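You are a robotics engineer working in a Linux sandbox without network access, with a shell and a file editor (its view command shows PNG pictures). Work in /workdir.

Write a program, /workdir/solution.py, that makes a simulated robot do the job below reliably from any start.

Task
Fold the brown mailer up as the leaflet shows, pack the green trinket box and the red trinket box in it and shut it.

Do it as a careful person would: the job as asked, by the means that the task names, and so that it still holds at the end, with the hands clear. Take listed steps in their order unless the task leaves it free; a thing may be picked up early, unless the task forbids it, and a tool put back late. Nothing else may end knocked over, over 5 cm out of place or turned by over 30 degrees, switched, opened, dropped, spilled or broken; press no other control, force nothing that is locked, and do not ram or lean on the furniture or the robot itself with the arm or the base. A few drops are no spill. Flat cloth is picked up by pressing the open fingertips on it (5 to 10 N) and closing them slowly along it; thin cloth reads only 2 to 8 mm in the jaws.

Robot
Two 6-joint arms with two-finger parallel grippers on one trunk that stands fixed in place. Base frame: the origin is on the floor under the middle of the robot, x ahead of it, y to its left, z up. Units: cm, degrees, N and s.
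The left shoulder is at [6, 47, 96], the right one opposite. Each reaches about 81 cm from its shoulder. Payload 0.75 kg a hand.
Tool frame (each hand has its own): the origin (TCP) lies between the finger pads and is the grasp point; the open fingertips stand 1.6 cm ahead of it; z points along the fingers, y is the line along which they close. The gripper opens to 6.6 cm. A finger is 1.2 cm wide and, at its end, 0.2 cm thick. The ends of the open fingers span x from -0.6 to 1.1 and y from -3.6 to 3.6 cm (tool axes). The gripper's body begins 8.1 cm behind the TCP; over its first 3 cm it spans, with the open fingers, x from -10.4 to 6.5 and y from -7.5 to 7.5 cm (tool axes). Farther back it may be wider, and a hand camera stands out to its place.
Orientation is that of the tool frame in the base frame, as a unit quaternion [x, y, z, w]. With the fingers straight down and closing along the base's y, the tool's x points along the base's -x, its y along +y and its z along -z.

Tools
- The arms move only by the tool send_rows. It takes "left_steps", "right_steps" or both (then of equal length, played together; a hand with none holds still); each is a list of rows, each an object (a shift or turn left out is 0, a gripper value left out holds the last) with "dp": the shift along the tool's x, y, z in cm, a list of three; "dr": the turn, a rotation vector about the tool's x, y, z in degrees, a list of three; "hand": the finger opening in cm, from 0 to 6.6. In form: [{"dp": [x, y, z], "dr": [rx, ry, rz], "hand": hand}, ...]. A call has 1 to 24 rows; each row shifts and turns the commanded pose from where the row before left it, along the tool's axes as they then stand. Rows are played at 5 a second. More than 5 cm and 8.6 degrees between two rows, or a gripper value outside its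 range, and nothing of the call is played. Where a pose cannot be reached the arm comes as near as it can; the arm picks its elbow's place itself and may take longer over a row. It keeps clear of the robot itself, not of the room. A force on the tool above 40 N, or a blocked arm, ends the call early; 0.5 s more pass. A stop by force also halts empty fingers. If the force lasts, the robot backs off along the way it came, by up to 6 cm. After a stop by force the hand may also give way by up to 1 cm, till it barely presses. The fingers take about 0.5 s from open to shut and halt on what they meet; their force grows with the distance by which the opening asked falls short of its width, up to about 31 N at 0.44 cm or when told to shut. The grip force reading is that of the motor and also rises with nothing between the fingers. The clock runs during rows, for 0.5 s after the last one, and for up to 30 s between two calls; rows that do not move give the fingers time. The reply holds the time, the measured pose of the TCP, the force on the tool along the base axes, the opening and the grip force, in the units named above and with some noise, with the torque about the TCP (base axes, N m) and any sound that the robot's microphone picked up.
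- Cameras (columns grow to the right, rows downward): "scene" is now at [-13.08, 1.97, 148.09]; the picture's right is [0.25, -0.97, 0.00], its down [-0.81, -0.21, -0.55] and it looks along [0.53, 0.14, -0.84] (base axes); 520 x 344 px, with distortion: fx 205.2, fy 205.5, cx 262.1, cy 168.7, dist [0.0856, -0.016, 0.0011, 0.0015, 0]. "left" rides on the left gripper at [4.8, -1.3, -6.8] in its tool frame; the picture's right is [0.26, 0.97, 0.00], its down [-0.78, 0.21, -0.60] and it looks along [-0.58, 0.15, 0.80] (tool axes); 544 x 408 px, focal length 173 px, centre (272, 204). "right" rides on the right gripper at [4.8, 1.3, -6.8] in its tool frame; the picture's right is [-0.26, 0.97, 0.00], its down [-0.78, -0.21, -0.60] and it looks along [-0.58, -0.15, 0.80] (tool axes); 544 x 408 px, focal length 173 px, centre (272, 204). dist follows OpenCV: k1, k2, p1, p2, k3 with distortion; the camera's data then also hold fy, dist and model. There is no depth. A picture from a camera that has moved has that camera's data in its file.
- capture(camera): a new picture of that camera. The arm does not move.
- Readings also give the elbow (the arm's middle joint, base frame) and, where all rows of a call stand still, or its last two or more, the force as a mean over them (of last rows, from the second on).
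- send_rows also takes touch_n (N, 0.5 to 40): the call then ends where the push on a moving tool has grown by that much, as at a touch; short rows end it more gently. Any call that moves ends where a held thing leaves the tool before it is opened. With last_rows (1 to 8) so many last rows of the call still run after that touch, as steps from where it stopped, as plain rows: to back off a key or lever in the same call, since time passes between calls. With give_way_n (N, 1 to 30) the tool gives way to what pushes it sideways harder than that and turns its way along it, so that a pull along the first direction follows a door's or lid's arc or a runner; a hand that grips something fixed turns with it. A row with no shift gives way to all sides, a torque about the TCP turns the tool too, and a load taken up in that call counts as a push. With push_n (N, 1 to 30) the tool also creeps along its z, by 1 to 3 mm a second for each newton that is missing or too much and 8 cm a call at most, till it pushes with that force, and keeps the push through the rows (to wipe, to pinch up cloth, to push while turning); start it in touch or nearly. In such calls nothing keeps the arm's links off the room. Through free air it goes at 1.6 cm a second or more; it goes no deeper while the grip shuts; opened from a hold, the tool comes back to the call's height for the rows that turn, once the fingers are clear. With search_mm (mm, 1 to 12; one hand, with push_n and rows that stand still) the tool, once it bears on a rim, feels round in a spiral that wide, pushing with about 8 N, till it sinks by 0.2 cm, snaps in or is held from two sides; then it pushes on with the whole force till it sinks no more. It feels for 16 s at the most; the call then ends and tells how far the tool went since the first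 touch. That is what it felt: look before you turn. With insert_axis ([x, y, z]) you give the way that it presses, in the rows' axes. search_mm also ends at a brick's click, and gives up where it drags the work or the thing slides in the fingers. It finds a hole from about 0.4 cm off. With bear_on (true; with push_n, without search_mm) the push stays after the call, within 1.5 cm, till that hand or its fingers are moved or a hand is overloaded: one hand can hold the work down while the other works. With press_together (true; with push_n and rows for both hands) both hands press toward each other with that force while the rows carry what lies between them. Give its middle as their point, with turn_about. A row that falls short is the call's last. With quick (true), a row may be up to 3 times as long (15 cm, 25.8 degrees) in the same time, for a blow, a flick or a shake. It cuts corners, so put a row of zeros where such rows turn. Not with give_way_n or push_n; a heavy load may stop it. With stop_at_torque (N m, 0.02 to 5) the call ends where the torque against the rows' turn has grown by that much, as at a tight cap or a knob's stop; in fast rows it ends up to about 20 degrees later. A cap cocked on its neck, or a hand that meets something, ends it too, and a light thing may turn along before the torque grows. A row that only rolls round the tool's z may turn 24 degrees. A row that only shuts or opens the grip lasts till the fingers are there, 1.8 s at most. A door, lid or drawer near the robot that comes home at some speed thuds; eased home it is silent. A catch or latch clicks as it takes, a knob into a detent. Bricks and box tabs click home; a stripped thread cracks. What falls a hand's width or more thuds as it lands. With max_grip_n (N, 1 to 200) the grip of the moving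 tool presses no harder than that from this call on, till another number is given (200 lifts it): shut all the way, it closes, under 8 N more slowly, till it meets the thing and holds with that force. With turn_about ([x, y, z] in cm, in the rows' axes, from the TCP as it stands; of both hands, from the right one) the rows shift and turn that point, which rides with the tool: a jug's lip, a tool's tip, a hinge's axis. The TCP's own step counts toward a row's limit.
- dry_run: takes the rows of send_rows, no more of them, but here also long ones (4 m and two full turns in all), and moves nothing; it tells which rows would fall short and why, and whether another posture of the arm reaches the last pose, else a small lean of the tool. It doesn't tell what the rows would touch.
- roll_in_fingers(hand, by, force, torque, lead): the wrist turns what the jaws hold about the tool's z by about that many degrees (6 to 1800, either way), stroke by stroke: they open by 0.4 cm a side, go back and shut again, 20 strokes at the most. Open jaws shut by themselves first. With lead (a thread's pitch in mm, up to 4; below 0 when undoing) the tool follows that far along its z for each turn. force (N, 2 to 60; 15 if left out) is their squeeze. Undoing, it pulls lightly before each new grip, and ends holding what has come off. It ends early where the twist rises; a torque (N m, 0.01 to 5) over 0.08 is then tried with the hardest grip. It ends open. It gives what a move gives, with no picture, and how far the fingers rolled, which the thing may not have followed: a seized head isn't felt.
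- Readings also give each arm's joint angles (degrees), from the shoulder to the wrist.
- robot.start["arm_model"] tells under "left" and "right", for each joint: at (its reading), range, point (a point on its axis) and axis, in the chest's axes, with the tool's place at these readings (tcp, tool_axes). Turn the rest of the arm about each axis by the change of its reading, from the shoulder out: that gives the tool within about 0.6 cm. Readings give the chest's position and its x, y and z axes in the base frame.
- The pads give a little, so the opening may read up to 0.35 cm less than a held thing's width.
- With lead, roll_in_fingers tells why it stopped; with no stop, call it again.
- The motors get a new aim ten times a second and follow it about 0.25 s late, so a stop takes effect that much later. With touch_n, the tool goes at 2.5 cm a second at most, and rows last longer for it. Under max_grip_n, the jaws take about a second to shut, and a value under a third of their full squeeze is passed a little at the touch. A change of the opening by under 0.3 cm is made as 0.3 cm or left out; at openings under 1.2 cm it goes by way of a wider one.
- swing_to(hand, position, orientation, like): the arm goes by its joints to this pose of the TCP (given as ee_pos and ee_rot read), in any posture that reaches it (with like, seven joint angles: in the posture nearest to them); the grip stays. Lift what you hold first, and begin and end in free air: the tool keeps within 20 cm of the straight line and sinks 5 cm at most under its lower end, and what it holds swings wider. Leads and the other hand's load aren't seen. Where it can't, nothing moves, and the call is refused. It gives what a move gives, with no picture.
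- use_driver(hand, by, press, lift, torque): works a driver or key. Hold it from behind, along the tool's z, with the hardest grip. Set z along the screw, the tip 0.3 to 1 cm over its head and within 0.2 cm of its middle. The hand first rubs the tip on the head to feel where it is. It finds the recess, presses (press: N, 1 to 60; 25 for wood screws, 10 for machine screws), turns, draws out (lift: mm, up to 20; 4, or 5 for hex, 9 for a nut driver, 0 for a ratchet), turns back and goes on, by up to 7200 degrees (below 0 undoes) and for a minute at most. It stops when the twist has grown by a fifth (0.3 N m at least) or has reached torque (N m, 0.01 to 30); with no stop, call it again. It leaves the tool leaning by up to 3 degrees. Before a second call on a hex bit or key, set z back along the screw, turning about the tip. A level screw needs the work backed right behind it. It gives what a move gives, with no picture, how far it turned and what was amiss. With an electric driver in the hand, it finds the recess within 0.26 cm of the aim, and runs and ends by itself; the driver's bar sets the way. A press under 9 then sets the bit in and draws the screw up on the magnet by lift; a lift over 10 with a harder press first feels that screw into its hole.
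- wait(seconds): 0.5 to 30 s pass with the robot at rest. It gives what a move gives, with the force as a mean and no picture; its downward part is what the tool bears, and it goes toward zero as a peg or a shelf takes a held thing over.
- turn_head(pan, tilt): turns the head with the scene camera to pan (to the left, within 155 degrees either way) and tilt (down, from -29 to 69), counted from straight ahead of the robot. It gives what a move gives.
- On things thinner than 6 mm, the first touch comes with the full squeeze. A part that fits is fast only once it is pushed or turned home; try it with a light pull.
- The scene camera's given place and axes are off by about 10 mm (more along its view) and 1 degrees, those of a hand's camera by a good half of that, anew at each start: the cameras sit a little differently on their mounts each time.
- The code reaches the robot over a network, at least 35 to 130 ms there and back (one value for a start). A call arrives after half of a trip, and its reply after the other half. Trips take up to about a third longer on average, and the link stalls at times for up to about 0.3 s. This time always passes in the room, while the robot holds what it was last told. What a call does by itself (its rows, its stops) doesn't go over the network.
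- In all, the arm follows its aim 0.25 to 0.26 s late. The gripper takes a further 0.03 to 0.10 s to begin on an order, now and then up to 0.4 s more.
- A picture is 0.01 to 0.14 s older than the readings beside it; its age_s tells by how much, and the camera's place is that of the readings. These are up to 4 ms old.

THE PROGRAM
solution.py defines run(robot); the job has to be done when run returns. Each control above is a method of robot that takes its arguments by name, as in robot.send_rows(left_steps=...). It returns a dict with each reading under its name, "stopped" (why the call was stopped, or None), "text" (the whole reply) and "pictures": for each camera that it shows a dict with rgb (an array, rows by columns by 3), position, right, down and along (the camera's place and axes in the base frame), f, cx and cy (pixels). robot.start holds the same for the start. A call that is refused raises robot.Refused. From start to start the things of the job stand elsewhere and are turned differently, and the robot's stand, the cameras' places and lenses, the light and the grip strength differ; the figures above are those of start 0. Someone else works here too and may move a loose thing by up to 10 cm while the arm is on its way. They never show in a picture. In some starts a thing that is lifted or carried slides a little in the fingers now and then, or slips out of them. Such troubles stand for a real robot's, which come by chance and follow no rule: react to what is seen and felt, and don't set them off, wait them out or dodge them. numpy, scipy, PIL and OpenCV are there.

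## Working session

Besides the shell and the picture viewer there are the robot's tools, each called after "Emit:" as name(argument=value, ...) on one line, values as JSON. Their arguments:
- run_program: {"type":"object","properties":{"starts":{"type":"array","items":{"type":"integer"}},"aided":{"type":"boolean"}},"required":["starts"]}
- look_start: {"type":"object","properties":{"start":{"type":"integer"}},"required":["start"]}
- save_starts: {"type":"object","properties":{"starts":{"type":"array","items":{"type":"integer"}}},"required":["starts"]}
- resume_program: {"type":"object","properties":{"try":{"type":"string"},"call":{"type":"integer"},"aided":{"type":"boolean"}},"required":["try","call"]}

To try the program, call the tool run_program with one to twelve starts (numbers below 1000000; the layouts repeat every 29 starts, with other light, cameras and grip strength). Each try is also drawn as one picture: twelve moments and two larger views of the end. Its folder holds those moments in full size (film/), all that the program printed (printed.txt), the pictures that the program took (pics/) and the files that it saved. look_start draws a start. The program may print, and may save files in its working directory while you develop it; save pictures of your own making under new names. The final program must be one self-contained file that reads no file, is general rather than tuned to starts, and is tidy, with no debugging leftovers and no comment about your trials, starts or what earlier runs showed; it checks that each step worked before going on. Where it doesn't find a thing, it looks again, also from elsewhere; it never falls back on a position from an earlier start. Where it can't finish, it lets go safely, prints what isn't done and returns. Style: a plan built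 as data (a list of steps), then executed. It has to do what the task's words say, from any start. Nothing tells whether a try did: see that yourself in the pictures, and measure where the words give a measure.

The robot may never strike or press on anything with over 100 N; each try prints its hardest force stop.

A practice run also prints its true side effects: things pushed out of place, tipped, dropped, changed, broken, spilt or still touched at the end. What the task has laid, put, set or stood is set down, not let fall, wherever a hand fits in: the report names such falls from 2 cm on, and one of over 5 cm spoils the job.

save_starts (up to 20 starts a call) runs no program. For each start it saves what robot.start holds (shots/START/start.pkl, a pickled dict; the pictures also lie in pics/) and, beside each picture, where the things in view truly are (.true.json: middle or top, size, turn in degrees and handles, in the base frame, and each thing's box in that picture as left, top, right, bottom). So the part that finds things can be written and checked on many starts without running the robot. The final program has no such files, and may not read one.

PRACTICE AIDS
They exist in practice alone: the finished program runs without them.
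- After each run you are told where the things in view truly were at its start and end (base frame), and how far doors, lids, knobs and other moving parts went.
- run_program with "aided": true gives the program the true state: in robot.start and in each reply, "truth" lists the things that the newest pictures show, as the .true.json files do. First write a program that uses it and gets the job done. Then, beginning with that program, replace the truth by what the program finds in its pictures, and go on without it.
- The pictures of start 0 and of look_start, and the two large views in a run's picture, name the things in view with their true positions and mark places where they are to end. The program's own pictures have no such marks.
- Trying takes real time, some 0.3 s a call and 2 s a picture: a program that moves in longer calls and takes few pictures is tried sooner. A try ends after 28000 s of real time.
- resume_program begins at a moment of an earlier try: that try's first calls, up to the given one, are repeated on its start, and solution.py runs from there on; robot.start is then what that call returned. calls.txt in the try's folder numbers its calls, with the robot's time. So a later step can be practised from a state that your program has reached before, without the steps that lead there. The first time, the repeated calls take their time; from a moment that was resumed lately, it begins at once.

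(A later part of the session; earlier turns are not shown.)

```bash
cd /workdir && cat fmt/subs.py && cat fmt/final.py && cat b.py && cat v2/x_short.py v2/x_short2.py && cat v2/ed.py && ls fmt
```

```text
sub('base', 'import numpy as np\nimport cv2\n', 'import cv2\nimport numpy as np\n')
sub('base', 'UP = np.array([0, 0, 1.0])\n', '')
sub('base', 'def unit(v):', 'UP = np.array([0, 0, 1.0])\ndef unit(v):')
sub('base', 'def rv(R): return np.degrees(cv2.Rodrigues(np.ascontiguousarray(R))[0].ravel()) if 0 < np.trace(R) < 2.999 else Rot.from_matrix(R).as_rotvec(degrees=True)',
    'def rv(R):\n    if 0 < np.trace(R) < 2.999: return np.degrees(cv2.Rodrigues(np.ascontiguousarray(R))[0].ravel())\n    return Rot.from_matrix(R).as_rotvec(degrees=True)')
i = parts['base'].index('CAM_R = '); parts['kin'] = parts['base'][i:] + parts['kin']; parts['base'] = parts['base'][:i]
sub('model', 'IDX = {n: i for i, n in enumerate(NAMES)}', 'IDX = {name: i for i, name in enumerate(NAMES)}')
sub('model', '''LINEAGE = np.zeros((len(NAMES), len(NAMES)), bool)
for _n in NAMES[1:]:
    LINEAGE[IDX[_n]] = LINEAGE[IDX[PANELS[_n][0]]]; LINEAGE[IDX[_n], IDX[_n]] = True
''', '''def _lineage():
    lineage = np.zeros((len(NAMES), len(NAMES)), bool)
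    for name in NAMES[1:]:
        lineage[IDX[name]] = lineage[IDX[PANELS[name][0]]]; lineage[IDX[name], IDX[name]] = True
    return lineage
''')
sub('model', '[(IDX[n], PANELS[n][3]) for n in NAMES] + [(0, s)', '[(IDX[name], PANELS[name][3]) for name in NAMES] + [(0, s)')
sub('model', '''RIM, RIM_OUT, RIM_FACE, RIM_OWNER = _rim()
LABELS = np.full((840, 840), -1, np.int16)
for _k, _poly in [(IDX[n], PANELS[n][3]) for n in NAMES] + [(-1, s) for s in SLOTS]:
    cv2.fillPoly(LABELS, [np.round((np.array(_poly) + [21, 13]) * 20 * 16).astype(np.int32)], _k, shift=4)
''', '''def _labels():
    labels = np.full((840, 840), -1, np.int16)
    for k, poly in [(IDX[n], PANELS[n][3]) for n in NAMES] + [(-1, s) for s in SLOTS]:
        cv2.fillPoly(labels, [np.round((np.array(poly) + [21, 13]) * 20 * 16).astype(np.int32)], k, shift=4)
    return labels
LINEAGE = _lineage()
RIM, RIM_OUT, RIM_FACE, RIM_OWNER = _rim()
LABELS = _labels()
''')
sub('vision', "spread.get(k, spread.get('*', 0.01))", 'spread.get(k, 0.01)')
sub('vision', 'v.support = 0.0; v.hits = np.zeros(n)', 'v.support = 0.0')
sub('vision', 'v.hits = np.bincount(RIM_OWNER[ix], w * (abs(r) < 1.2), n); v.support = float(v.hits.sum())', 'v.support = float((w * (abs(r) < 1.2)).sum())')
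sub('calib', '    return np.median(abs(r)) < 0.6\n', '')
sub('plan', 'def __init__(s, arm, marks, postures, cost, gap):\n        s.arm, s.marks, s.postures, s.cost, s.gap, s.hold = arm, marks, postures, cost, gap, None', 'def __init__(s, arm, marks, postures, cost):\n        s.arm, s.marks, s.postures, s.cost, s.hold = arm, marks, postures, cost, None')
sub('plan', 'Stroke(a, marks, postures, cost, gap)', 'Stroke(a, marks, postures, cost)')
sub('pack', "COLOURS = 'green', 'red'\n", "COLOURS = 'green', 'red'\nSURE, GRASP_DEPTH = 1.3, 1.25\n")
sub('pack', '\nSURE, GRASP_DEPTH = 1.3, 1.25\ndef grasp_axes', '\ndef grasp_axes')
sub('sight', "watched(rig, w, views, doubt, 'look', lambda: track(w, views, doubt))", 'track(w, views, doubt)')
sub('sight', '''    def work():
        w.m = levelled(fit(w.m, views, {**play_of(w.m), **play}, (10, 7, 5, 3, 3))[0])
    watched(rig, w, views, {}, 'glance', work)
''', '''    w.m = levelled(fit(w.m, views, {**play_of(w.m), **play}, (10, 7, 5, 3, 3))[0])
''')
sub('sight', "    watched(rig, w, views, {}, 'still', lambda: None)\n", '')
sub('sight', 'score, near, yaw = find_trinket(v, name, near, reach)', '_, near, yaw = find_trinket(v, name, near, reach)')
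sub('sight', 'score, again = find_mailer([v], w.m, 12', '_, again = find_mailer([v], w.m, 12')
sub('steps', 'lambda w, n=n: len(w.packed - w.fallen) >= n) for n, which', 'lambda w, n=n: len(w.packed - w.fallen) >= n) for n, which')
sub('scene', 'mailer = draw([v.project(P) for P in corners(m)], v.lum.shape); evidence = (v.kind[..., 0] - v.kind[..., 2]) * (1 - mailer - around(mailer, 2))', 'card = draw([v.project(P) for P in corners(m)], v.lum.shape); evidence = (v.kind[..., 0] - v.kind[..., 2]) * (1 - card - around(card, 2))')
sub('arm', '''        s.raw = np.array(rep[s.h + '_ee_pos'], float), Rot.from_quat(rep[s.h + '_ee_rot']).as_matrix()
        j = joints(rep, s.h); p, R = chain(s.h, j)[:2]; J = jacobian(s.h, j, p)[:3]
        s.q = j + J.T @ np.linalg.solve(J @ J.T + 0.05 * np.eye(3), s.raw[0] - p); s.raw = s.raw[0], chain(s.h, s.q)[1]
''', '''        tcp = np.array(rep[s.h + '_ee_pos'], float)
        j = joints(rep, s.h); p = chain(s.h, j)[0]; J = jacobian(s.h, j, p)[:3]
        s.q = j + J.T @ np.linalg.solve(J @ J.T + 0.05 * np.eye(3), tcp - p); s.raw = tcp, chain(s.h, s.q)[1]
''')
sub('arm', '"""One arm. Its poses are true poses of the point between the fingertips."""',
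    '''"""One arm. Its poses are true poses of the point between the fingertips.

    offsets, base, tip and the camera's place come from the calibration. goal is the posture that it is meant to have, and commanded the TCP pose that the robot was told for that; they differ by the sag, by the friction on the side that each joint came from, and by what the load takes. planted: it bears on something and stays. gripping: its jaws hold something. held: the box that they carry. unsure: the commanded pose is known only roughly."""''')
sub('arm', '''class Lost(Exception):
    """The mailer can't be made out in the pictures."""
''', '')
sub('arm', '''    """A thing isn't where it was seen."""
''', '''    """A thing isn't where it was seen."""
class Lost(Exception):
    """The mailer can't be made out in the pictures."""
''')
sub('arm', "def rows(s, a, marks, speed=3.5, turn=6.0, straight=True):", "def rows(s, a, marks, speed=3.5, turn=6.0):")
sub('arm', "Rows through the marks (position, axes[, opening[, load]]), straight or by the joints.", "Rows that lead straight through the marks (position, axes[, opening[, load]]).")
sub('arm', '''            if straight:
                n = max(1, math.ceil(max(np.linalg.norm(p - p0) / speed, np.linalg.norm(w) / turn, np.linalg.norm((load - load0)[:3]) / 4) - 1e-6))
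                path = [a.solve(p0 + (p - p0) * t, rot(w * t) @ R0) for t in np.arange(1, n + 1) / n]
                if any(q is None for q in path): raise Trouble('a path is out of reach')
            else:
                path = s.blend(a, q0, q1, speed, turn); n = len(path)
''', '''            length = max(np.linalg.norm(p - p0) / speed, np.linalg.norm(w) / turn, np.linalg.norm((load - load0)[:3]) / 4); n = max(1, math.ceil(length - 1e-6))
            path = [a.solve(p0 + (p - p0) * t, rot(w * t) @ R0) for t in np.arange(1, n + 1) / n]
            if any(q is None for q in path): raise Trouble('a path is out of reach')
''')
sub('arm', "def move(s, a, marks, speed=3.5, turn=6.0, straight=True, **options):", "def move(s, a, marks, speed=3.5, turn=6.0, **options):")
sub('arm', "s.rows(a, marks, speed, turn, straight)", "s.rows(a, marks, speed, turn)")
sub('arm', '''def press(s, a, load, opening=None, **options):''', '''def press(s, a, load):''')
sub('arm', "s.play({a: s.rows(a, [(*a.pose(), opening, load)])}, **options)", "s.play({a: s.rows(a, [(*a.pose(), None, load)])})")
sub('arm', '''"""plans: {arm: [(joints, opening or None, load)]}, one entry for each row. A flap that leaves a hand which only pushes it doesn't end them."""''',
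    '''"""Play rows with one arm or both. plans: {arm: [(joints, opening or None, load)]}, one entry for each row. A flap that leaves a hand which only pushes it doesn't end them; any other stop does."""''')
sub('arm', "After a stop or a row that fell short the commanded pose is known only roughly; a small swing sets it anew.", "After a stop or a row that fell short, a small swing sets the commanded pose anew.")
sub('vision', "How much each place along the normals n through the pixels u looks like an edge of the card, and the colours there.", "How much each place along the normals through the pixels u looks like the card's edge, and the colours there.")
sub('vision', "How much each pixel looks like card, like something behind it, like the green table; the table gives the white balance.", "How much each pixel looks like card, like something behind it and like the green table. The table gives the white balance.")
sub('vision', "depth, panel = cast(frames, v.eye, rays)", "depth = cast(frames, v.eye, rays)")
sub('model', "Depth and number of the first panel that each ray meets.", "The depth at which each ray first meets a panel.")
sub('model', "return z.min(0), z.argmin(0)", "return z.min(0)")
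sub('model', "u = np.clip((o[:, None, :2] + d[..., :2] * z[..., None] + [21, 13]) * 20 + 0.5, 0, 839).astype(int)", "hits = o[:, None, :2] + d[..., :2] * z[..., None]; u = np.clip((hits + [21, 13]) * 20 + 0.5, 0, 839).astype(int)")
sub('vision', '"""A picture with the place of its camera."""', '''"""A picture with the place of its camera. A fit may move eye and axes off the given ones; info is how firmly those are known. hidden marks the pixels that show the robot itself."""''')
sub('vision', '"""Fit the mailer and the cameras\' places to the edges in the views. Returns the mailer and its covariance."""',
    '''"""Fit the mailer and the cameras' places to the edges in the views. Returns the mailer and its covariance.

    spread, move and lift tell how far its creases, its place on the table and its height and tilt may be off. reaches: how many pixels round the contour are searched in each pass. inner: whether edges in front of other card count. skip: the panels that are left out."""''')
sub('plan', "u, s, big = abs(X[:, 1]) - opening / 2, -X[:, 2], np.maximum;", "u, s = abs(X[:, 1]) - opening / 2, -X[:, 2];")
sub('plan', "finger = big(big(big(0.095 * s - u, (u - 0.22 - 0.43 * s) * 0.92), big(u - 2.5, x * 0.95)), big(-0.1 - s, s - 9.3))", "faces = [0.095 * s - u, (u - 0.22 - 0.43 * s) * 0.92, u - 2.5, x * 0.95, -0.1 - s, s - 9.3]; finger = functools.reduce(np.maximum, faces)")
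sub('plan', "BODY_POINTS = np.vstack([b[:3] + b[3:] * np.stack(np.meshgrid(*[np.linspace(-1, 1, int(h / 1.6) + 2) for h in b[3:]]), -1).reshape(-1, 3) for b in BODY])",
    '''def _filled(box):
    """Points all through a box of the body."""
    grid = np.meshgrid(*[np.linspace(-1, 1, int(half / 1.6) + 2) for half in box[3:]])
    return box[:3] + box[3:] * np.stack(grid, -1).reshape(-1, 3)
BODY_POINTS = np.vstack([_filled(box) for box in BODY])''')
sub('plan', '"""The mailer, the table\'s edge, and the other things as boxes (centre, axes, half size)."""',
    '''"""The mailer, the table's edge, the other things as boxes, and how far the job has got.

    pressed and clicks count, for each side wall, its presses and the clicks of its tabs. packed and fallen name the trinket boxes that are in the mailer and those that left the jaws early. stage is the one that the mailer's place has been chosen for. tries counts the goes at each step; tried and failed hold the attitudes of the hands in them, so that others are preferred next."""''')
sub('hold', "def bending_force(m, shape, names, point, helped=0.0, softness=1.0):", "def bending_force(m, shape, names, point, softness=1.0):")
sub('hold', "for n in names]) - helped", "for n in names])")
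sub('hold', "holder=None, holder_marks=None, slack=3.5", "holder=None, slack=3.5")
sub('hold', "    for i, k in enumerate(marks):\n        plans = {a: rig.rows(a, between(", "    for k in marks:\n        plans = {a: rig.rows(a, between(")
sub('hold', "        if holder_marks: plans[holder] = stretched(rig.rows(holder, [holder_marks[i]], 0.3), len(plans[a]))\n        elif holder:", "        if holder:")
sub('sight', 'def with_both(rig, w, near, go):', 'def with_both(rig, near, go):')
sub('sight', 'with_both(rig, w, target,', 'with_both(rig, target,')
sub('main', 'with_both(rig, w, w.m.pos,', 'with_both(rig, w.m.pos,')
sub('main', "rig, w = Rig(robot), World(Mailer([40, 10, TABLE_Z + THICK / 2], np.eye(3)))", "rig = Rig(robot); w = World(Mailer(IN_FRONT, np.eye(3)))")
sub('sight', "Mailer([40, 10, TABLE_Z + THICK / 2], np.eye(3))", "Mailer(IN_FRONT, np.eye(3))")
sub('sight', "def find_blank(rig, w):", "IN_FRONT = np.array([40, 10, TABLE_Z + THICK / 2])\ndef find_blank(rig, w):")
sub('fold', 'fingertip that pushes along d, from', 'fingertip that pushes that way, from')
sub('scene', 'mean(k, mask) is the mean of its image k under that', 'mean(number, mask) is the mean of one of its images under that')
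"""Build the final solution.py from v2."""
import ast, sys, re, builtins, copy
sys.path.insert(0, '/workdir/fmt')
import pretty
from words import *
parts = {f: open(f'/workdir/v2/{f}.py').read() for f in open('/workdir/v2/PARTS').read().split() if f != 'rec'}
def sub(f, a, b, n=1):
    assert parts[f].count(a) == n, (f, a[:70], parts[f].count(a)); parts[f] = parts[f].replace(a, b)
exec(open('/workdir/fmt/subs.py').read())
body = []
for f, text in parts.items():
    tree = ast.parse(text)
    for n in ast.walk(tree):
        if isinstance(n, ast.Constant) and isinstance(n.value, float):
            s = ast.get_source_segment(text, n)
            if 'e' in s: n.spelt = s
        if isinstance(n, ast.Constant) and isinstance(n.value, str) and '\\' in n.value: n.spelt = ast.get_source_segment(text, n)
    first = next(n for n in tree.body if not isinstance(n, (ast.Import, ast.ImportFrom))); first.notes = ['--- ' + SECTIONS[f]]; body += tree.body
tree = ast.Module(body, [])
DEV = {'log', 'trace', 'describe', 'checkpoint', 'record', 'keep_view', 'SABOTAGE', 'resumed', 'save_log'}
def called(n): return n.func.id if isinstance(n, ast.Call) and isinstance(n.func, ast.Name) else None
def names(n): return {x.id for x in ast.walk(n) if isinstance(x, ast.Name)}
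def pure(n): return all(called(x) in ('len',) or not isinstance(x, ast.Call) for x in ast.walk(n))
def blocks(n):
    for x in ast.walk(n):
        for field in ('body', 'orelse', 'finalbody'):
            if isinstance(getattr(x, field, None), list): yield x, field
def keep_notes(old, new):
    if hasattr(old, 'notes'): new[0].notes = old.notes
    return new
def strip(body):
    out = []
    for n in body:
        for field in ('body', 'orelse', 'finalbody'):
            if getattr(n, field, None): setattr(n, field, strip(getattr(n, field)))
        for h in getattr(n, 'handlers', []):
            h.body = strip(h.body); assert h.body
            if h.name and not any(h.name in names(x) for x in h.body): h.name = None
        if isinstance(n, ast.Expr) and called(n.value) in DEV: continue
        if isinstance(n, ast.If) and called(n.test) == 'stop_here': continue
        if isinstance(n, ast.If) and isinstance(n.test, ast.UnaryOp) and called(n.test.operand) == 'restore': out += n.body; continue
        if isinstance(n, ast.If) and not n.body: assert pure(n.test) and not n.orelse, ast.unparse(n.test); continue
        out.append(n)
    return out
tree.body = strip(tree.body)
def units():
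    for n in tree.body:
        if isinstance(n, ast.ClassDef):
            for x in n.body:
                if isinstance(x, ast.FunctionDef): yield n.name + '.' + x.name, x, True
        elif isinstance(n, ast.FunctionDef): yield n.name, n, False
        elif isinstance(n, ast.Assign): yield ast.unparse(n.targets[0]).strip('()').split(',')[0], n, False
seen = set()
for name, n, method in units():
    if isinstance(n, ast.FunctionDef):
        if DOCS.get(name):
            if pretty.is_doc(n.body[0]): n.body.pop(0)
            n.body.insert(0, ast.Expr(ast.Constant(DOCS[name])))
        seen.add(name)
    elif name in NOTES: n.notes = getattr(n, 'notes', []) + [NOTES[name]]; seen.add(name)
assert not (set(DOCS) | set(NOTES)) - seen, (set(DOCS) | set(NOTES)) - seen
# lambdas with a name become defs; long tuple assignments are split
def reshape(body, local_functions, top):
    out = []
    for n in body:
        if isinstance(n, ast.Assign) and isinstance(n.value, ast.Lambda) and len(n.targets) == 1:
            out += keep_notes(n, [ast.FunctionDef(n.targets[0].id, n.value.args, [ast.Return(n.value.body)], [], None, None, [])]); continue
        if isinstance(n, ast.Assign) and len(n.targets) == 1 and isinstance(n.targets[0], ast.Tuple) and isinstance(n.value, ast.Tuple) and len(n.value.elts) == len(n.targets[0].elts) \
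                and not any(isinstance(x, ast.Starred) for x in n.value.elts + n.targets[0].elts):
            T, V = n.targets[0].elts, n.value.elts; text = ast.unparse(n); safe = True
            for i, t in enumerate(T):
                for later in V[i + 1:]:
                    calls = [x for x in ast.walk(later) if isinstance(x, ast.Call)]
                    if any(isinstance(x, (ast.Attribute, ast.Subscript)) for x in ast.walk(t)):
                        if any(not ast.unparse(c.func).startswith(('np.', 'collections.', 'set')) and not ast.unparse(c.func).endswith('.copy') for c in calls): safe = False
                        if isinstance(t, ast.Subscript) and names(t.value) & names(later): safe = False
                        if {x.attr for x in ast.walk(t) if isinstance(x, ast.Attribute)} & {x.attr for x in ast.walk(later) if isinstance(x, ast.Attribute)}: safe = False
                    elif names(t) & names(later) or names(later) & local_functions: safe = False
                if any(names(t) & names(u) for u in T[i + 1:] if isinstance(t, ast.Name)): safe = False
            if safe and (top or len(text) > 56 or len(T) > 3): out += keep_notes(n, [ast.Assign([t], v, lineno=0) for t, v in zip(T, V)]); continue
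        out.append(n)
    return out
tree.body = reshape(tree.body, set(), True)
for name, n, method in units():
    if isinstance(n, ast.FunctionDef):
        inner = {x.name for x in ast.walk(n) if isinstance(x, ast.FunctionDef)} | {x.targets[0].id for x in ast.walk(n) if isinstance(x, ast.Assign) and isinstance(x.value, ast.Lambda)}
        for x, field in list(blocks(n)): setattr(x, field, reshape(getattr(x, field), inner, False))
class Formats(ast.NodeTransformer):
    def visit_BinOp(self, n):
        if isinstance(n.op, ast.Mod) and isinstance(n.left, ast.Constant) and isinstance(n.left.value, str):
            before, after = n.left.value.split('%s'); assert '%' not in before + after and not isinstance(n.right, ast.Tuple)
            return ast.JoinedStr([x for x in (before and ast.Constant(before), ast.FormattedValue(n.right, -1), after and ast.Constant(after)) if x])
        return n
Formats().visit(tree)
# names
table = {l.split()[0]: l.split()[1:] for l in LOCALS.strip().split('\n')}; keywords = {x.arg for x in ast.walk(tree) if isinstance(x, ast.keyword)}; errors = []
def bound(n):
    inner = [x for x in ast.walk(n) if x is not n] if isinstance(n, ast.FunctionDef) else list(ast.walk(n.value))
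    return {x.id for x in inner if isinstance(x, ast.Name) and isinstance(x.ctx, ast.Store)} | {x.arg for x in inner if isinstance(x, ast.arg)} | {x.name for x in inner if isinstance(x, (ast.FunctionDef, ast.ExceptHandler))}
def rename(n, mapping):
    for x in ast.walk(n):
        if isinstance(x, ast.Name): x.id = mapping.get(x.id, x.id)
        elif isinstance(x, ast.arg): x.arg = mapping.get(x.arg, x.arg)
        elif isinstance(x, ast.FunctionDef) and x is not n: x.name = mapping.get(x.name, x.name)
        elif isinstance(x, ast.Nonlocal): x.names = [mapping.get(y, y) for y in x.names]
for name, n, method in units():
    own = bound(n); mapping = {**DEFAULT, **({'s': 'self'} if method else {})}
    for entry in table.pop(name, []):
        old = entry.lstrip('-').split('=')[0]
        if old not in own: errors.append((name, 'no local', old))
        if entry[0] == '-': mapping.pop(old, None)
        else: mapping[old] = entry.split('=')[1]
    mapping = {old: new for old, new in mapping.items() if old in own}; present = own | names(n)
    for old, new in mapping.items():
        if new == '_':
            if any(isinstance(x, ast.Name) and x.id in (old, '_') and isinstance(x.ctx, ast.Load) for x in ast.walk(n)): errors.append((name, 'read', old))
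        elif new in present or list(mapping.values()).count(new) > 1: errors.append((name, 'clash', old, new))
        if old in keywords and any(isinstance(x, ast.arg) and x.arg == old for x in ast.walk(n)): errors.append((name, 'keyword', old))
    if '-v' in sys.argv and mapping: print(name, ' '.join(f'{o}={x}' for o, x in mapping.items() if o in 'bkhndv' and x == DEFAULT[o]))
    rename(n, mapping)
assert not table, table
everything = names(tree) | {x.arg for x in ast.walk(tree) if isinstance(x, ast.arg)} | {x.name for x in ast.walk(tree) if isinstance(x, (ast.FunctionDef, ast.ClassDef))}
errors += [('global clash', new) for new in GLOBALS.values() if new in everything]
for name, n, method in units():
    errors += [(name, 'shadows', old) for old in bound(n) & set(GLOBALS)]
    rename(n, GLOBALS)
    if isinstance(n, ast.FunctionDef) and not method: n.name = GLOBALS.get(n.name, n.name)
attrs = {x.attr for x in ast.walk(tree) if isinstance(x, ast.Attribute)} | {name.split('.')[1] for name, n, method in units() if method}
errors += [('attr clash', new) for new in ATTRS.values() if new in attrs]
for x in ast.walk(tree):
    if isinstance(x, ast.Attribute): x.attr = ATTRS.get(x.attr, x.attr)
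    if isinstance(x, ast.alias) and x.asname == 'Rot': x.asname = None
    if isinstance(x, ast.Import) and x.names[0].name == 'cv2': x.gap = 1
for name, n, method in units():
    if name == 'PLAN': n.one_each = 1
    if name == 'side_steps': n.body[-1].one_each = 1
for e in errors: print(e)
assert not errors
tree.body.insert(0, ast.Expr(ast.Constant(MODULE))); ast.fix_missing_locations(tree); text = pretty.source(tree)
def plain(t):
    t = copy.deepcopy(t)
    for x in ast.walk(t):
        if pretty.is_doc(x): x.value.value = ' '.join(x.value.value.split())
    return ast.unparse(t)
assert plain(ast.parse(text)) == plain(tree)
open('/workdir/fmt/out.py', 'w').write(text); lines = text.split('\n'); print(len(lines), 'lines;', [i + 1 for i, l in enumerate(lines) if len(l) > 120], 'too long')
for name, n, method in units():
    if isinstance(n, ast.FunctionDef):
        read = {x.id for x in ast.walk(n) if isinstance(x, ast.Name) and isinstance(x.ctx, ast.Load)}; idle = bound(n) - read - {'_', 'self', None}
        if idle: print('unused in', name, idle)

calls = [x for x in ast.walk(tree) if isinstance(x, ast.Call)]
for name, n, method in units():
    if isinstance(n, ast.FunctionDef) and n.args.defaults:
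        short = name.split('.')[0] if name.endswith('__init__') else n.name
        own = [c for c in calls if (c.func.attr if isinstance(c.func, ast.Attribute) else getattr(c.func, 'id', '')) == short]; args = [x.arg for x in n.args.args][method:]
        for i in range(len(args) - len(n.args.defaults), len(args)):
            if not any(len(c.args) > i or any(k.arg in (args[i], None) for k in c.keywords) or any(isinstance(x, ast.Starred) for x in c.args) for c in own): print('never given', name, args[i])
# usage: b.py [RUN:CALL ...] [stop=text] [extra=file] [detail=0] [steps=n]     RUN like 049_start4 or 49/4
import sys,pickle,base64,glob,py_compile
args=[a for a in sys.argv[1:] if '=' not in a]; kw=dict(a.split('=',1) for a in sys.argv[1:] if '=' in a)
src=''.join(open(f'/workdir/v2/{f}.py').read() for f in open('/workdir/v2/PARTS').read().split())
for a in args:
    run,c=a.split(':'); run='%03d_start%s'%(int(run.split('/')[0]),run.split('/')[1]) if '/' in run else run
    S=pickle.load(open(f'/workdir/runs/{run}/states.pkl','rb')); call=max(k for k in S if k<=int(c)); src+='RESUME.append((%d, %r))\n'%(call,base64.b64encode(S[call])); print('resume',run,'at call',call)
if 'stop' in kw: src+='STOP = %r\n'%kw['stop']
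if 'steps' in kw: src+='STEPS = [%s]\n'%kw['steps']
if 'detail' in kw: src+='DETAIL = %s\n'%kw['detail']
if 'extra' in kw: src+=open('/workdir/v2/'+kw['extra']).read()
open('/workdir/solution.py','w').write(src); py_compile.compile('/workdir/solution.py',doraise=True)
TUCK_BEND = (0, 0), (5, 11), (9, 24), (12, 39), (15, 54), (18, 63), (21, 70), (14, 52), (7, 34)
TUCK_BEND = (0, 0), (5, 11), (9, 24), (12, 36), (15, 46), (19, 54), (23, 60), (15, 44), (8, 27)
_i = [s.what for s in PLAN].index('bend the tuck flap further'); _done = PLAN[_i].done
PLAN[_i] = PLAN[_i]._replace(done=lambda w: w.tries['tuck the lid in'] == 0 or _done(w))
def sub(f, a, b, n=1):
    p='/workdir/v2/'+f+'.py'; s=open(p).read()
    assert s.count(a)>=1, ('missing', f, a[:60])
    assert n==0 or s.count(a)==n, ('count', s.count(a), f, a[:60])
    open(p,'w').write(s.replace(a,b))
def func(f, name, text):
    """replace a top-level def"""
    import re
    p='/workdir/v2/'+f+'.py'; L=open(p).read().split('\n'); i=[k for k,l in enumerate(L) if l.startswith('def %s('%name) or l.startswith('class %s'%name+':') or l.startswith('class %s('%name)]; assert len(i)==1,(name,i); i=i[0]; j=i+1
    while j<len(L) and (L[j].startswith(' ') or L[j]=='' and j+1<len(L) and L[j+1].startswith(' ')): j+=1
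    L[i:j]=text.strip('\n').split('\n') if text.strip() else []; open(p,'w').write('\n'.join(L))
cmp.py
final.py
out.py
pretty.py
r85.py
replay.py
subs.py
words.py
```

```bash
cd /workdir && cat v2/pack.py && cat /tmp/a.py && ls /tmp/*.py | tail -40
```

```text
COLOURS = 'green', 'red'
def yaw_of(axes): return math.degrees(math.atan2(axes[1, 0], axes[0, 0]))
def in_mailer(w, p): return bool((abs((p - w.m.pos) @ w.m.R)[:2] < [6.5, 4.5]).all())
def ground_under(w, p):
    """The height of what a trinket box at p stands on."""
    centre, axes, half = w.things['board']
    return TABLE_Z + (THICK if in_mailer(w, p) else 2 * half[2] * (abs((p - centre) @ axes) < half)[:2].all())
def spot_trinket(w, name, v, near, reach, **options):
    """How well a view shows a trinket box near a place, and that box."""
    for reach in (reach, 1.5): score, near, yaw = find_trinket(v, name, np.r_[near[:2], ground_under(w, near) + 2 * TRINKET[2]], reach, **options)
    log('    trinket', name, '%.2f' % score, against_truth(w, name, near - TRINKET[2] * UP, yaw))
    return score, (near - TRINKET[2] * UP, Rz(yaw), TRINKET)
def spot_packed(w, views):
    """Note where the packed trinket boxes stand."""
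    for name in w.packed:
        boxes = [box for score, box in (spot_trinket(w, name, v, w.m.pos, 6) for v in views if v.arm) if score > SURE and in_mailer(w, box[0])]
        if boxes: w.things[name] = np.mean([box[0] for box in boxes], 0), *boxes[0][1:]
def spot_board(w, v, near, reach):
    """Whether a view shows the board near a place."""
    score, top, yaw = find_board(v, w.m, near, reach); log('    board %.2f' % score, fmt(top), yaw); seen = score > (0.5 if np.linalg.norm((top - near)[:2]) < 1.5 else 0.68)
    if seen or 'board' not in w.things: w.things['board'] = top - BOARD[2] * UP, Rz(yaw), BOARD
    return seen
def look_down_on(rig, w, centre):
    """The right hand's view of a place, with the left hand out of its way."""
    a = rig.right; toward = SH[a.h] - centre; azimuth = math.degrees(math.atan2(toward[1], toward[0]))
    if np.linalg.norm((rig.left.pose()[0] - centre)[:2]) < 12: stand_by(rig, w, rig.left)
    views = [((turn / 40) ** 2 + ((elevation - 68) / 20) ** 2 + ((distance - 20) / 8) ** 2, azimuth + turn, elevation, distance)
             for turn, elevation, distance in itertools.product((0, -25, -50), (45, 52, 60, 68, 76), (20, 25, 30))]
    go_and_see(rig, w, a, centre, views, 2.0); v = hand_view(rig, a); keep_view(w, v)
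    return v
def see_upside_down(rig, w, name):
    """A trinket box that has fallen on one of the mailer's walls may lie upside down inside."""
    score, top, yaw = find_underside(look_down_on(rig, w, w.m.pos), w.m.at('floor', 0, 0, THICK / 2 + 2 * TRINKET[2]), 6); log('    underside %.2f' % score, fmt((top - w.m.pos) @ w.m.R))
    if score < 1.6 or w.m['F'] < 80 or not in_mailer(w, top): raise Trouble('the %s trinket box is nowhere to be seen' % name)
    return top - TRINKET[2] * UP, Rz(yaw), TRINKET
def see_trinket(rig, w, name):
    """Find a trinket box from close by. If it isn't there, look in the mailer and, with the head's camera, all round."""
    near = expected = w.things[name][0]; set_in_mailer = in_mailer(w, near) and name not in w.fallen
    for turn in range(5):
        v = look_down_on(rig, w, near)
        if not in_mailer(w, near): spot_board(w, v, w.things['board'][0], 6)
        score, box = spot_trinket(w, name, v, near, 1.5 if set_in_mailer and not turn else 14)
        if score > SURE or (score > 0.7 and set_in_mailer and np.linalg.norm(box[0] - expected) < 1.2):
            w.things[name] = box; near, last = box[0], near
            if np.linalg.norm((near - last)[:2]) < 6: break
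        elif turn == 1 and w.m['F'] > 80: near = w.m.pos
        else:
            stand_by(rig, w, rig.right); near = spot_trinket(w, name, head_view(rig), near, 15 + 5 * turn)[1][0]
    else: w.things[name] = see_upside_down(rig, w, name)
    if in_mailer(w, w.things[name][0]): w.packed.add(name)

SURE, GRASP_DEPTH = 1.3, 1.25
def grasp_axes(yaw, side, forward, flip): return Rz(yaw) @ rot([0, side, 0]) @ rot([forward, 0, 0]) @ frame(-UP, y=[flip, 0, 0])
def free_slot(w, name):
    """Where along the mailer's floor a trinket box is to stand."""
    for other in w.packed - {name}:
        centre, axes, half = w.things[other]; x = (centre - w.m.pos) @ w.m.R[:, 0]
        return -np.sign(x) * np.clip(abs(w.m.R[:, 0] @ axes) @ half + 3.8 - abs(x), 1.5, 3.6)
    return 3.15
def pack_options(rig, w, name):
    """Take a trinket box across its short side and stand it on the mailer's floor. Jaws that come askew straighten it about half. Inside, they lean off the wall."""
    m, slot = w.m, free_slot(w, name); centre, axes, half = w.things[name]; walls = ('li', 'ri', 'lt', 'rt'); inside = name in w.packed
    wide, above, touch = (5.4, 7.2, ('floor', *walls, *w.packed)) if inside else (6.6, 3.5, (name, 'board', 'table'))
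    def make(heading, skew, side, forward, flip):
        R, S = grasp_axes(heading + skew, side, forward, flip), grasp_axes(m.yaw + skew / 2, side / 2 - 1.7 * slot, forward, flip); ahead = 0.025 * forward
        p = centre + Rz(heading)[:, 1] * ahead + (half[2] - GRASP_DEPTH) * UP; to = m.at('floor', slot, 0.3 + ahead, THICK / 2 + 2 * half[2] - GRASP_DEPTH + 0.2)
        return [Mark(p - R[:, 2] + (above - 1) * UP, R, wide, m), Mark(p, R, wide, m, touch), Mark(p + (above + 0.5) * UP, R, 4.4, m, (name,)),
                Mark(to + 7.2 * UP - 1.5 * m.R[:, 1], S, 4.4, m), Mark(to + 4 * UP - 0.4 * m.R[:, 1], S, 4.4, m, walls), Mark(to, S, 5.1, m, ('floor', *walls, *w.packed))]
    for a, skew, side, forward, turn, flip in itertools.product(rig.arms, (0,) if inside else (0, 12, -12, 22, -22), (0, 7, -7, 13, -13), (0, 10, 15, 21, 28, 35), (0, 180), (1, -1)):
        heading = yaw_of(axes) + turn; effort = reach_cost(a, centre, grasp_axes(heading + skew, side, forward, flip))
        if effort < 3: yield option((skew / 20) ** 2 + (side / 11) ** 2 + (forward / 35) ** 2, a, make, heading, skew, side, forward, flip, counted=effort)
def check_trinket(rig, w, a, name):
    """See with the hand's camera that a trinket box stands where it was last seen."""
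    centre, axes, _ = w.things[name]; v = hand_view(rig, a); keep_view(w, v); score, box = spot_trinket(w, name, v, centre, 1.5, yaws=yaw_of(axes) + np.array([-6, 0, 6]))
    if score < 0.8 or np.linalg.norm(box[0] - centre) > 0.7 or abs(box[1][:, 0] @ axes[:, 1]) > sind(9): raise Moved('the %s trinket box has moved' % name)
    return box[0] - centre
def set_down(rig, a, p, R):
    """Lower what the jaws hold till it stands, and open them a little."""
    rig.move(a, [(p + 0.7 * UP, R)], speed=1.0); rig.settle(a); rig.move(a, [(p, R, None, -3 * UP)], speed=0.3); trace(rig, a, 'down', True)
    if a.opening < 3.5: raise Slipped('the trinket box has slipped out')
    a.goal, a.gripping, wider = a.q.copy(), False, min(6.6, a.opening + 0.8); rig.move(a, [(*a.pose(), wider)]); rig.grip(a, wider, max_grip_n=200)
def fetch(rig, w, stroke, name):
    """Carry a trinket box to its place. If the hand is held up on the way, it takes it back."""
    a, marks = stroke.arm, stroke.marks; begin(rig, w, stroke); shift = 0 if name in w.packed else check_trinket(rig, w, a, name); grasp, S = marks[1].p + shift, marks[-1].R
    centre, axes, half = w.things.pop(name); slot = w.m.at('floor', free_slot(w, name), 0.3, THICK / 2 + half[2]); w.packed.discard(name)
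    try:
        rig.move(a, [(grasp, marks[1].R)], speed=1.0); rig.settle(a, 0.2, 2); rig.grip(a, 0, max_grip_n=20); rig.grip(a, 0); trace(rig, a, 'grip', True)
        if not 3.7 < a.opening < 5.6: raise Trouble('the jaws missed the %s trinket box' % name)
        a.gripping = True; w.fallen.add(name); rig.move(a, [(marks[2].p, marks[2].R)], speed=1.2); a.held = S.T @ (slot - marks[-1].p), S.T @ w.m.R, half
        travel(rig, w, a, stroke.postures[3].q); rig.settle(a); trace(rig, a, 'over', True); SABOTAGE(rig, a)
        if a.opening < 3.5: raise Slipped('the trinket box has slipped out')
        rig.move(a, [(marks[4].p, S)], speed=1.0); set_down(rig, a, marks[5].p, S); w.fallen.discard(name); rig.move(a, [(k.p, S) for k in marks[4:2:-1]], speed=1.5)
    except Trouble:
        if a.gripping: rig.grip(a, 0)
        if a.gripping and a.opening > 3.5:
            withdraw(rig, a, max(0, TABLE_Z + 9 - a.pose()[0][2]) * UP); travel(rig, w, a, stroke.postures[2].q); set_down(rig, a, grasp, marks[1].R); withdraw(rig, a, 6 * UP)
        raise
    finally:
        p = a.pose()[0]; w.things[name] = (np.r_[p[:2], ground_under(w, p) + half[2]], w.m.R, half) if a.held else (centre, axes, half); a.held = None
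def pack(rig, w, stroke):
    """Pack a trinket box that can be grasped, or else draw one nearer. One that has fallen into the mailer is set in its place, if the jaws fit round it."""
    waiting = sorted(set(COLOURS) - (w.packed - w.fallen), key=lambda name: (name not in w.fallen, np.linalg.norm(w.things[name][0] - SH['right'])))
    for limit in (5.5, 9.0):
        for name in waiting:
            see_trinket(rig, w, name); inside = name in w.packed
            if inside and name not in w.fallen: return
            if inside: w.fallen.discard(name)
            for stroke in strokes(w, pack_options(rig, w, name), limit=limit):
                describe(w, stroke); fetch(rig, w, stroke, name); see_trinket(rig, w, name); return
            if inside: return
        for names in (riders(w, name) for name in waiting):
            shift = way_to_park(w, names); log('    nearer', names, fmt(shift))
            if np.linalg.norm(shift) > 1.5: return slide_things(rig, w, names, shift)
    raise NoRoom('the trinket boxes are out of reach')

def stray(w, name):
    """The shift that takes a packed trinket box from under the lid's wings and tuck flap. It is zero if the box is clear of them."""
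    centre, axes, half = w.things[name]; x, y, _ = (centre - w.m.pos) @ w.m.R; wide, deep, _ = abs(w.m.R.T @ axes) @ half
    over = np.array([abs(x) + wide - 6.45, deep - y - 4.65, 0])
    return w.m.R @ (np.maximum(over + 0.8, 0) * [-np.sign(x), 1, 0]) * (over.max() > 0)
def lid_has_room(w): return w.m['L'] > 14 or not any(stray(w, name).any() for name in w.packed)
def nudge_options(rig, w):
    name = max(w.packed, key=lambda name: np.linalg.norm(stray(w, name))); m, (centre, _, half), shift = w.m, w.things[name], stray(w, name)
    def make(spot, R):
        p = spot - lowest(R, 0) * UP
        return [Mark(p - 5 * R[:, 2], R, 0, m), Mark(p, R, 0, m, w.packed), Mark(p + shift, R, 0, m, w.packed)]
    for a, inward, (lean, R) in itertools.product(rig.arms, (0.4, 1.2), attitudes((0, 14, 28, 40), 45)):
        spot = centre + half[2] * UP + inward * unit(shift); effort = reach_cost(a, spot, R)
        if effort < 3: yield option((lean / 35) ** 2 + inward / 3, a, make, spot, R, counted=effort)
def plan_nudge(rig, w): return choose_pair(rig, w, nudge_options(rig, w), box_holds(w.m))
def nudge(rig, w, stroke):
    """The shut fingers press on a trinket box and draw it off the wall, while the other hand holds the mailer down."""
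    a, (_, first, last) = stroke.arm, stroke.marks; hold_down(rig, w, stroke.hold, 14); approach(rig, w, stroke); way = unit(last.p - first.p)
    rig.move(a, [(first.p + 0.7 * UP, first.R)], speed=1.0); rig.settle(a); rig.move(a, [(first.p, first.R, None, -4.5 * UP)], speed=0.4); trace(rig, a, 'on', True)
    for force in np.arange(1.0, 6, 0.8):
        rig.move(a, [(last.p, last.R, None, force * way - 4.5 * UP)], speed=0.4); trace(rig, a, 'nudged %.1f' % force, True)
        if (last.p - a.pose()[0]) @ way < 0.2: break
    withdraw(rig, a, 1.5 * UP, 1.5 * UP - 4 * last.R[:, 2]); let_go(rig, stroke.hold)
exec(open('/workdir/v2/lib.py').read())
def load_state(run,start,call):
    S=pickle.load(open('/workdir/runs/%03d_start%s/states.pkl'%(run,start),'rb')); arms,head,d,last=pickle.loads(S[call])
    class Robot: start=load(4)
    rig=Rig(Robot); w=World(None); w.__dict__.update(d); w.m=Mailer(*d['m']); WORLD[:]=[w]
    for a,x in zip(rig.arms,arms): a.__dict__.update(x); a.q=a.goal.copy()
    return rig,w
/tmp/idx.py
/tmp/jump.py
/tmp/l1.py
/tmp/lay.py
/tmp/map.py
/tmp/map1.py
/tmp/mv.py
/tmp/op.py
/tmp/p.py
/tmp/p1.py
/tmp/p2.py
/tmp/pb.py
/tmp/pb2.py
/tmp/pk.py
/tmp/pk2.py
/tmp/pk3.py
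/tmp/pr.py
/tmp/q.py
/tmp/r85.py
/tmp/rl.py
/tmp/sec.py
/tmp/sg.py
/tmp/sheet.py
/tmp/show.py
/tmp/st2.py
/tmp/sup.py
/tmp/t.py
/tmp/t1.py
/tmp/t2.py
/tmp/t3.py
/tmp/tb.py
/tmp/tr.py
/tmp/v.py
/tmp/v1.py
/tmp/v2.py
/tmp/v3.py
/tmp/v4.py
/tmp/v5.py
/tmp/x1.py
/tmp/x2.py
```

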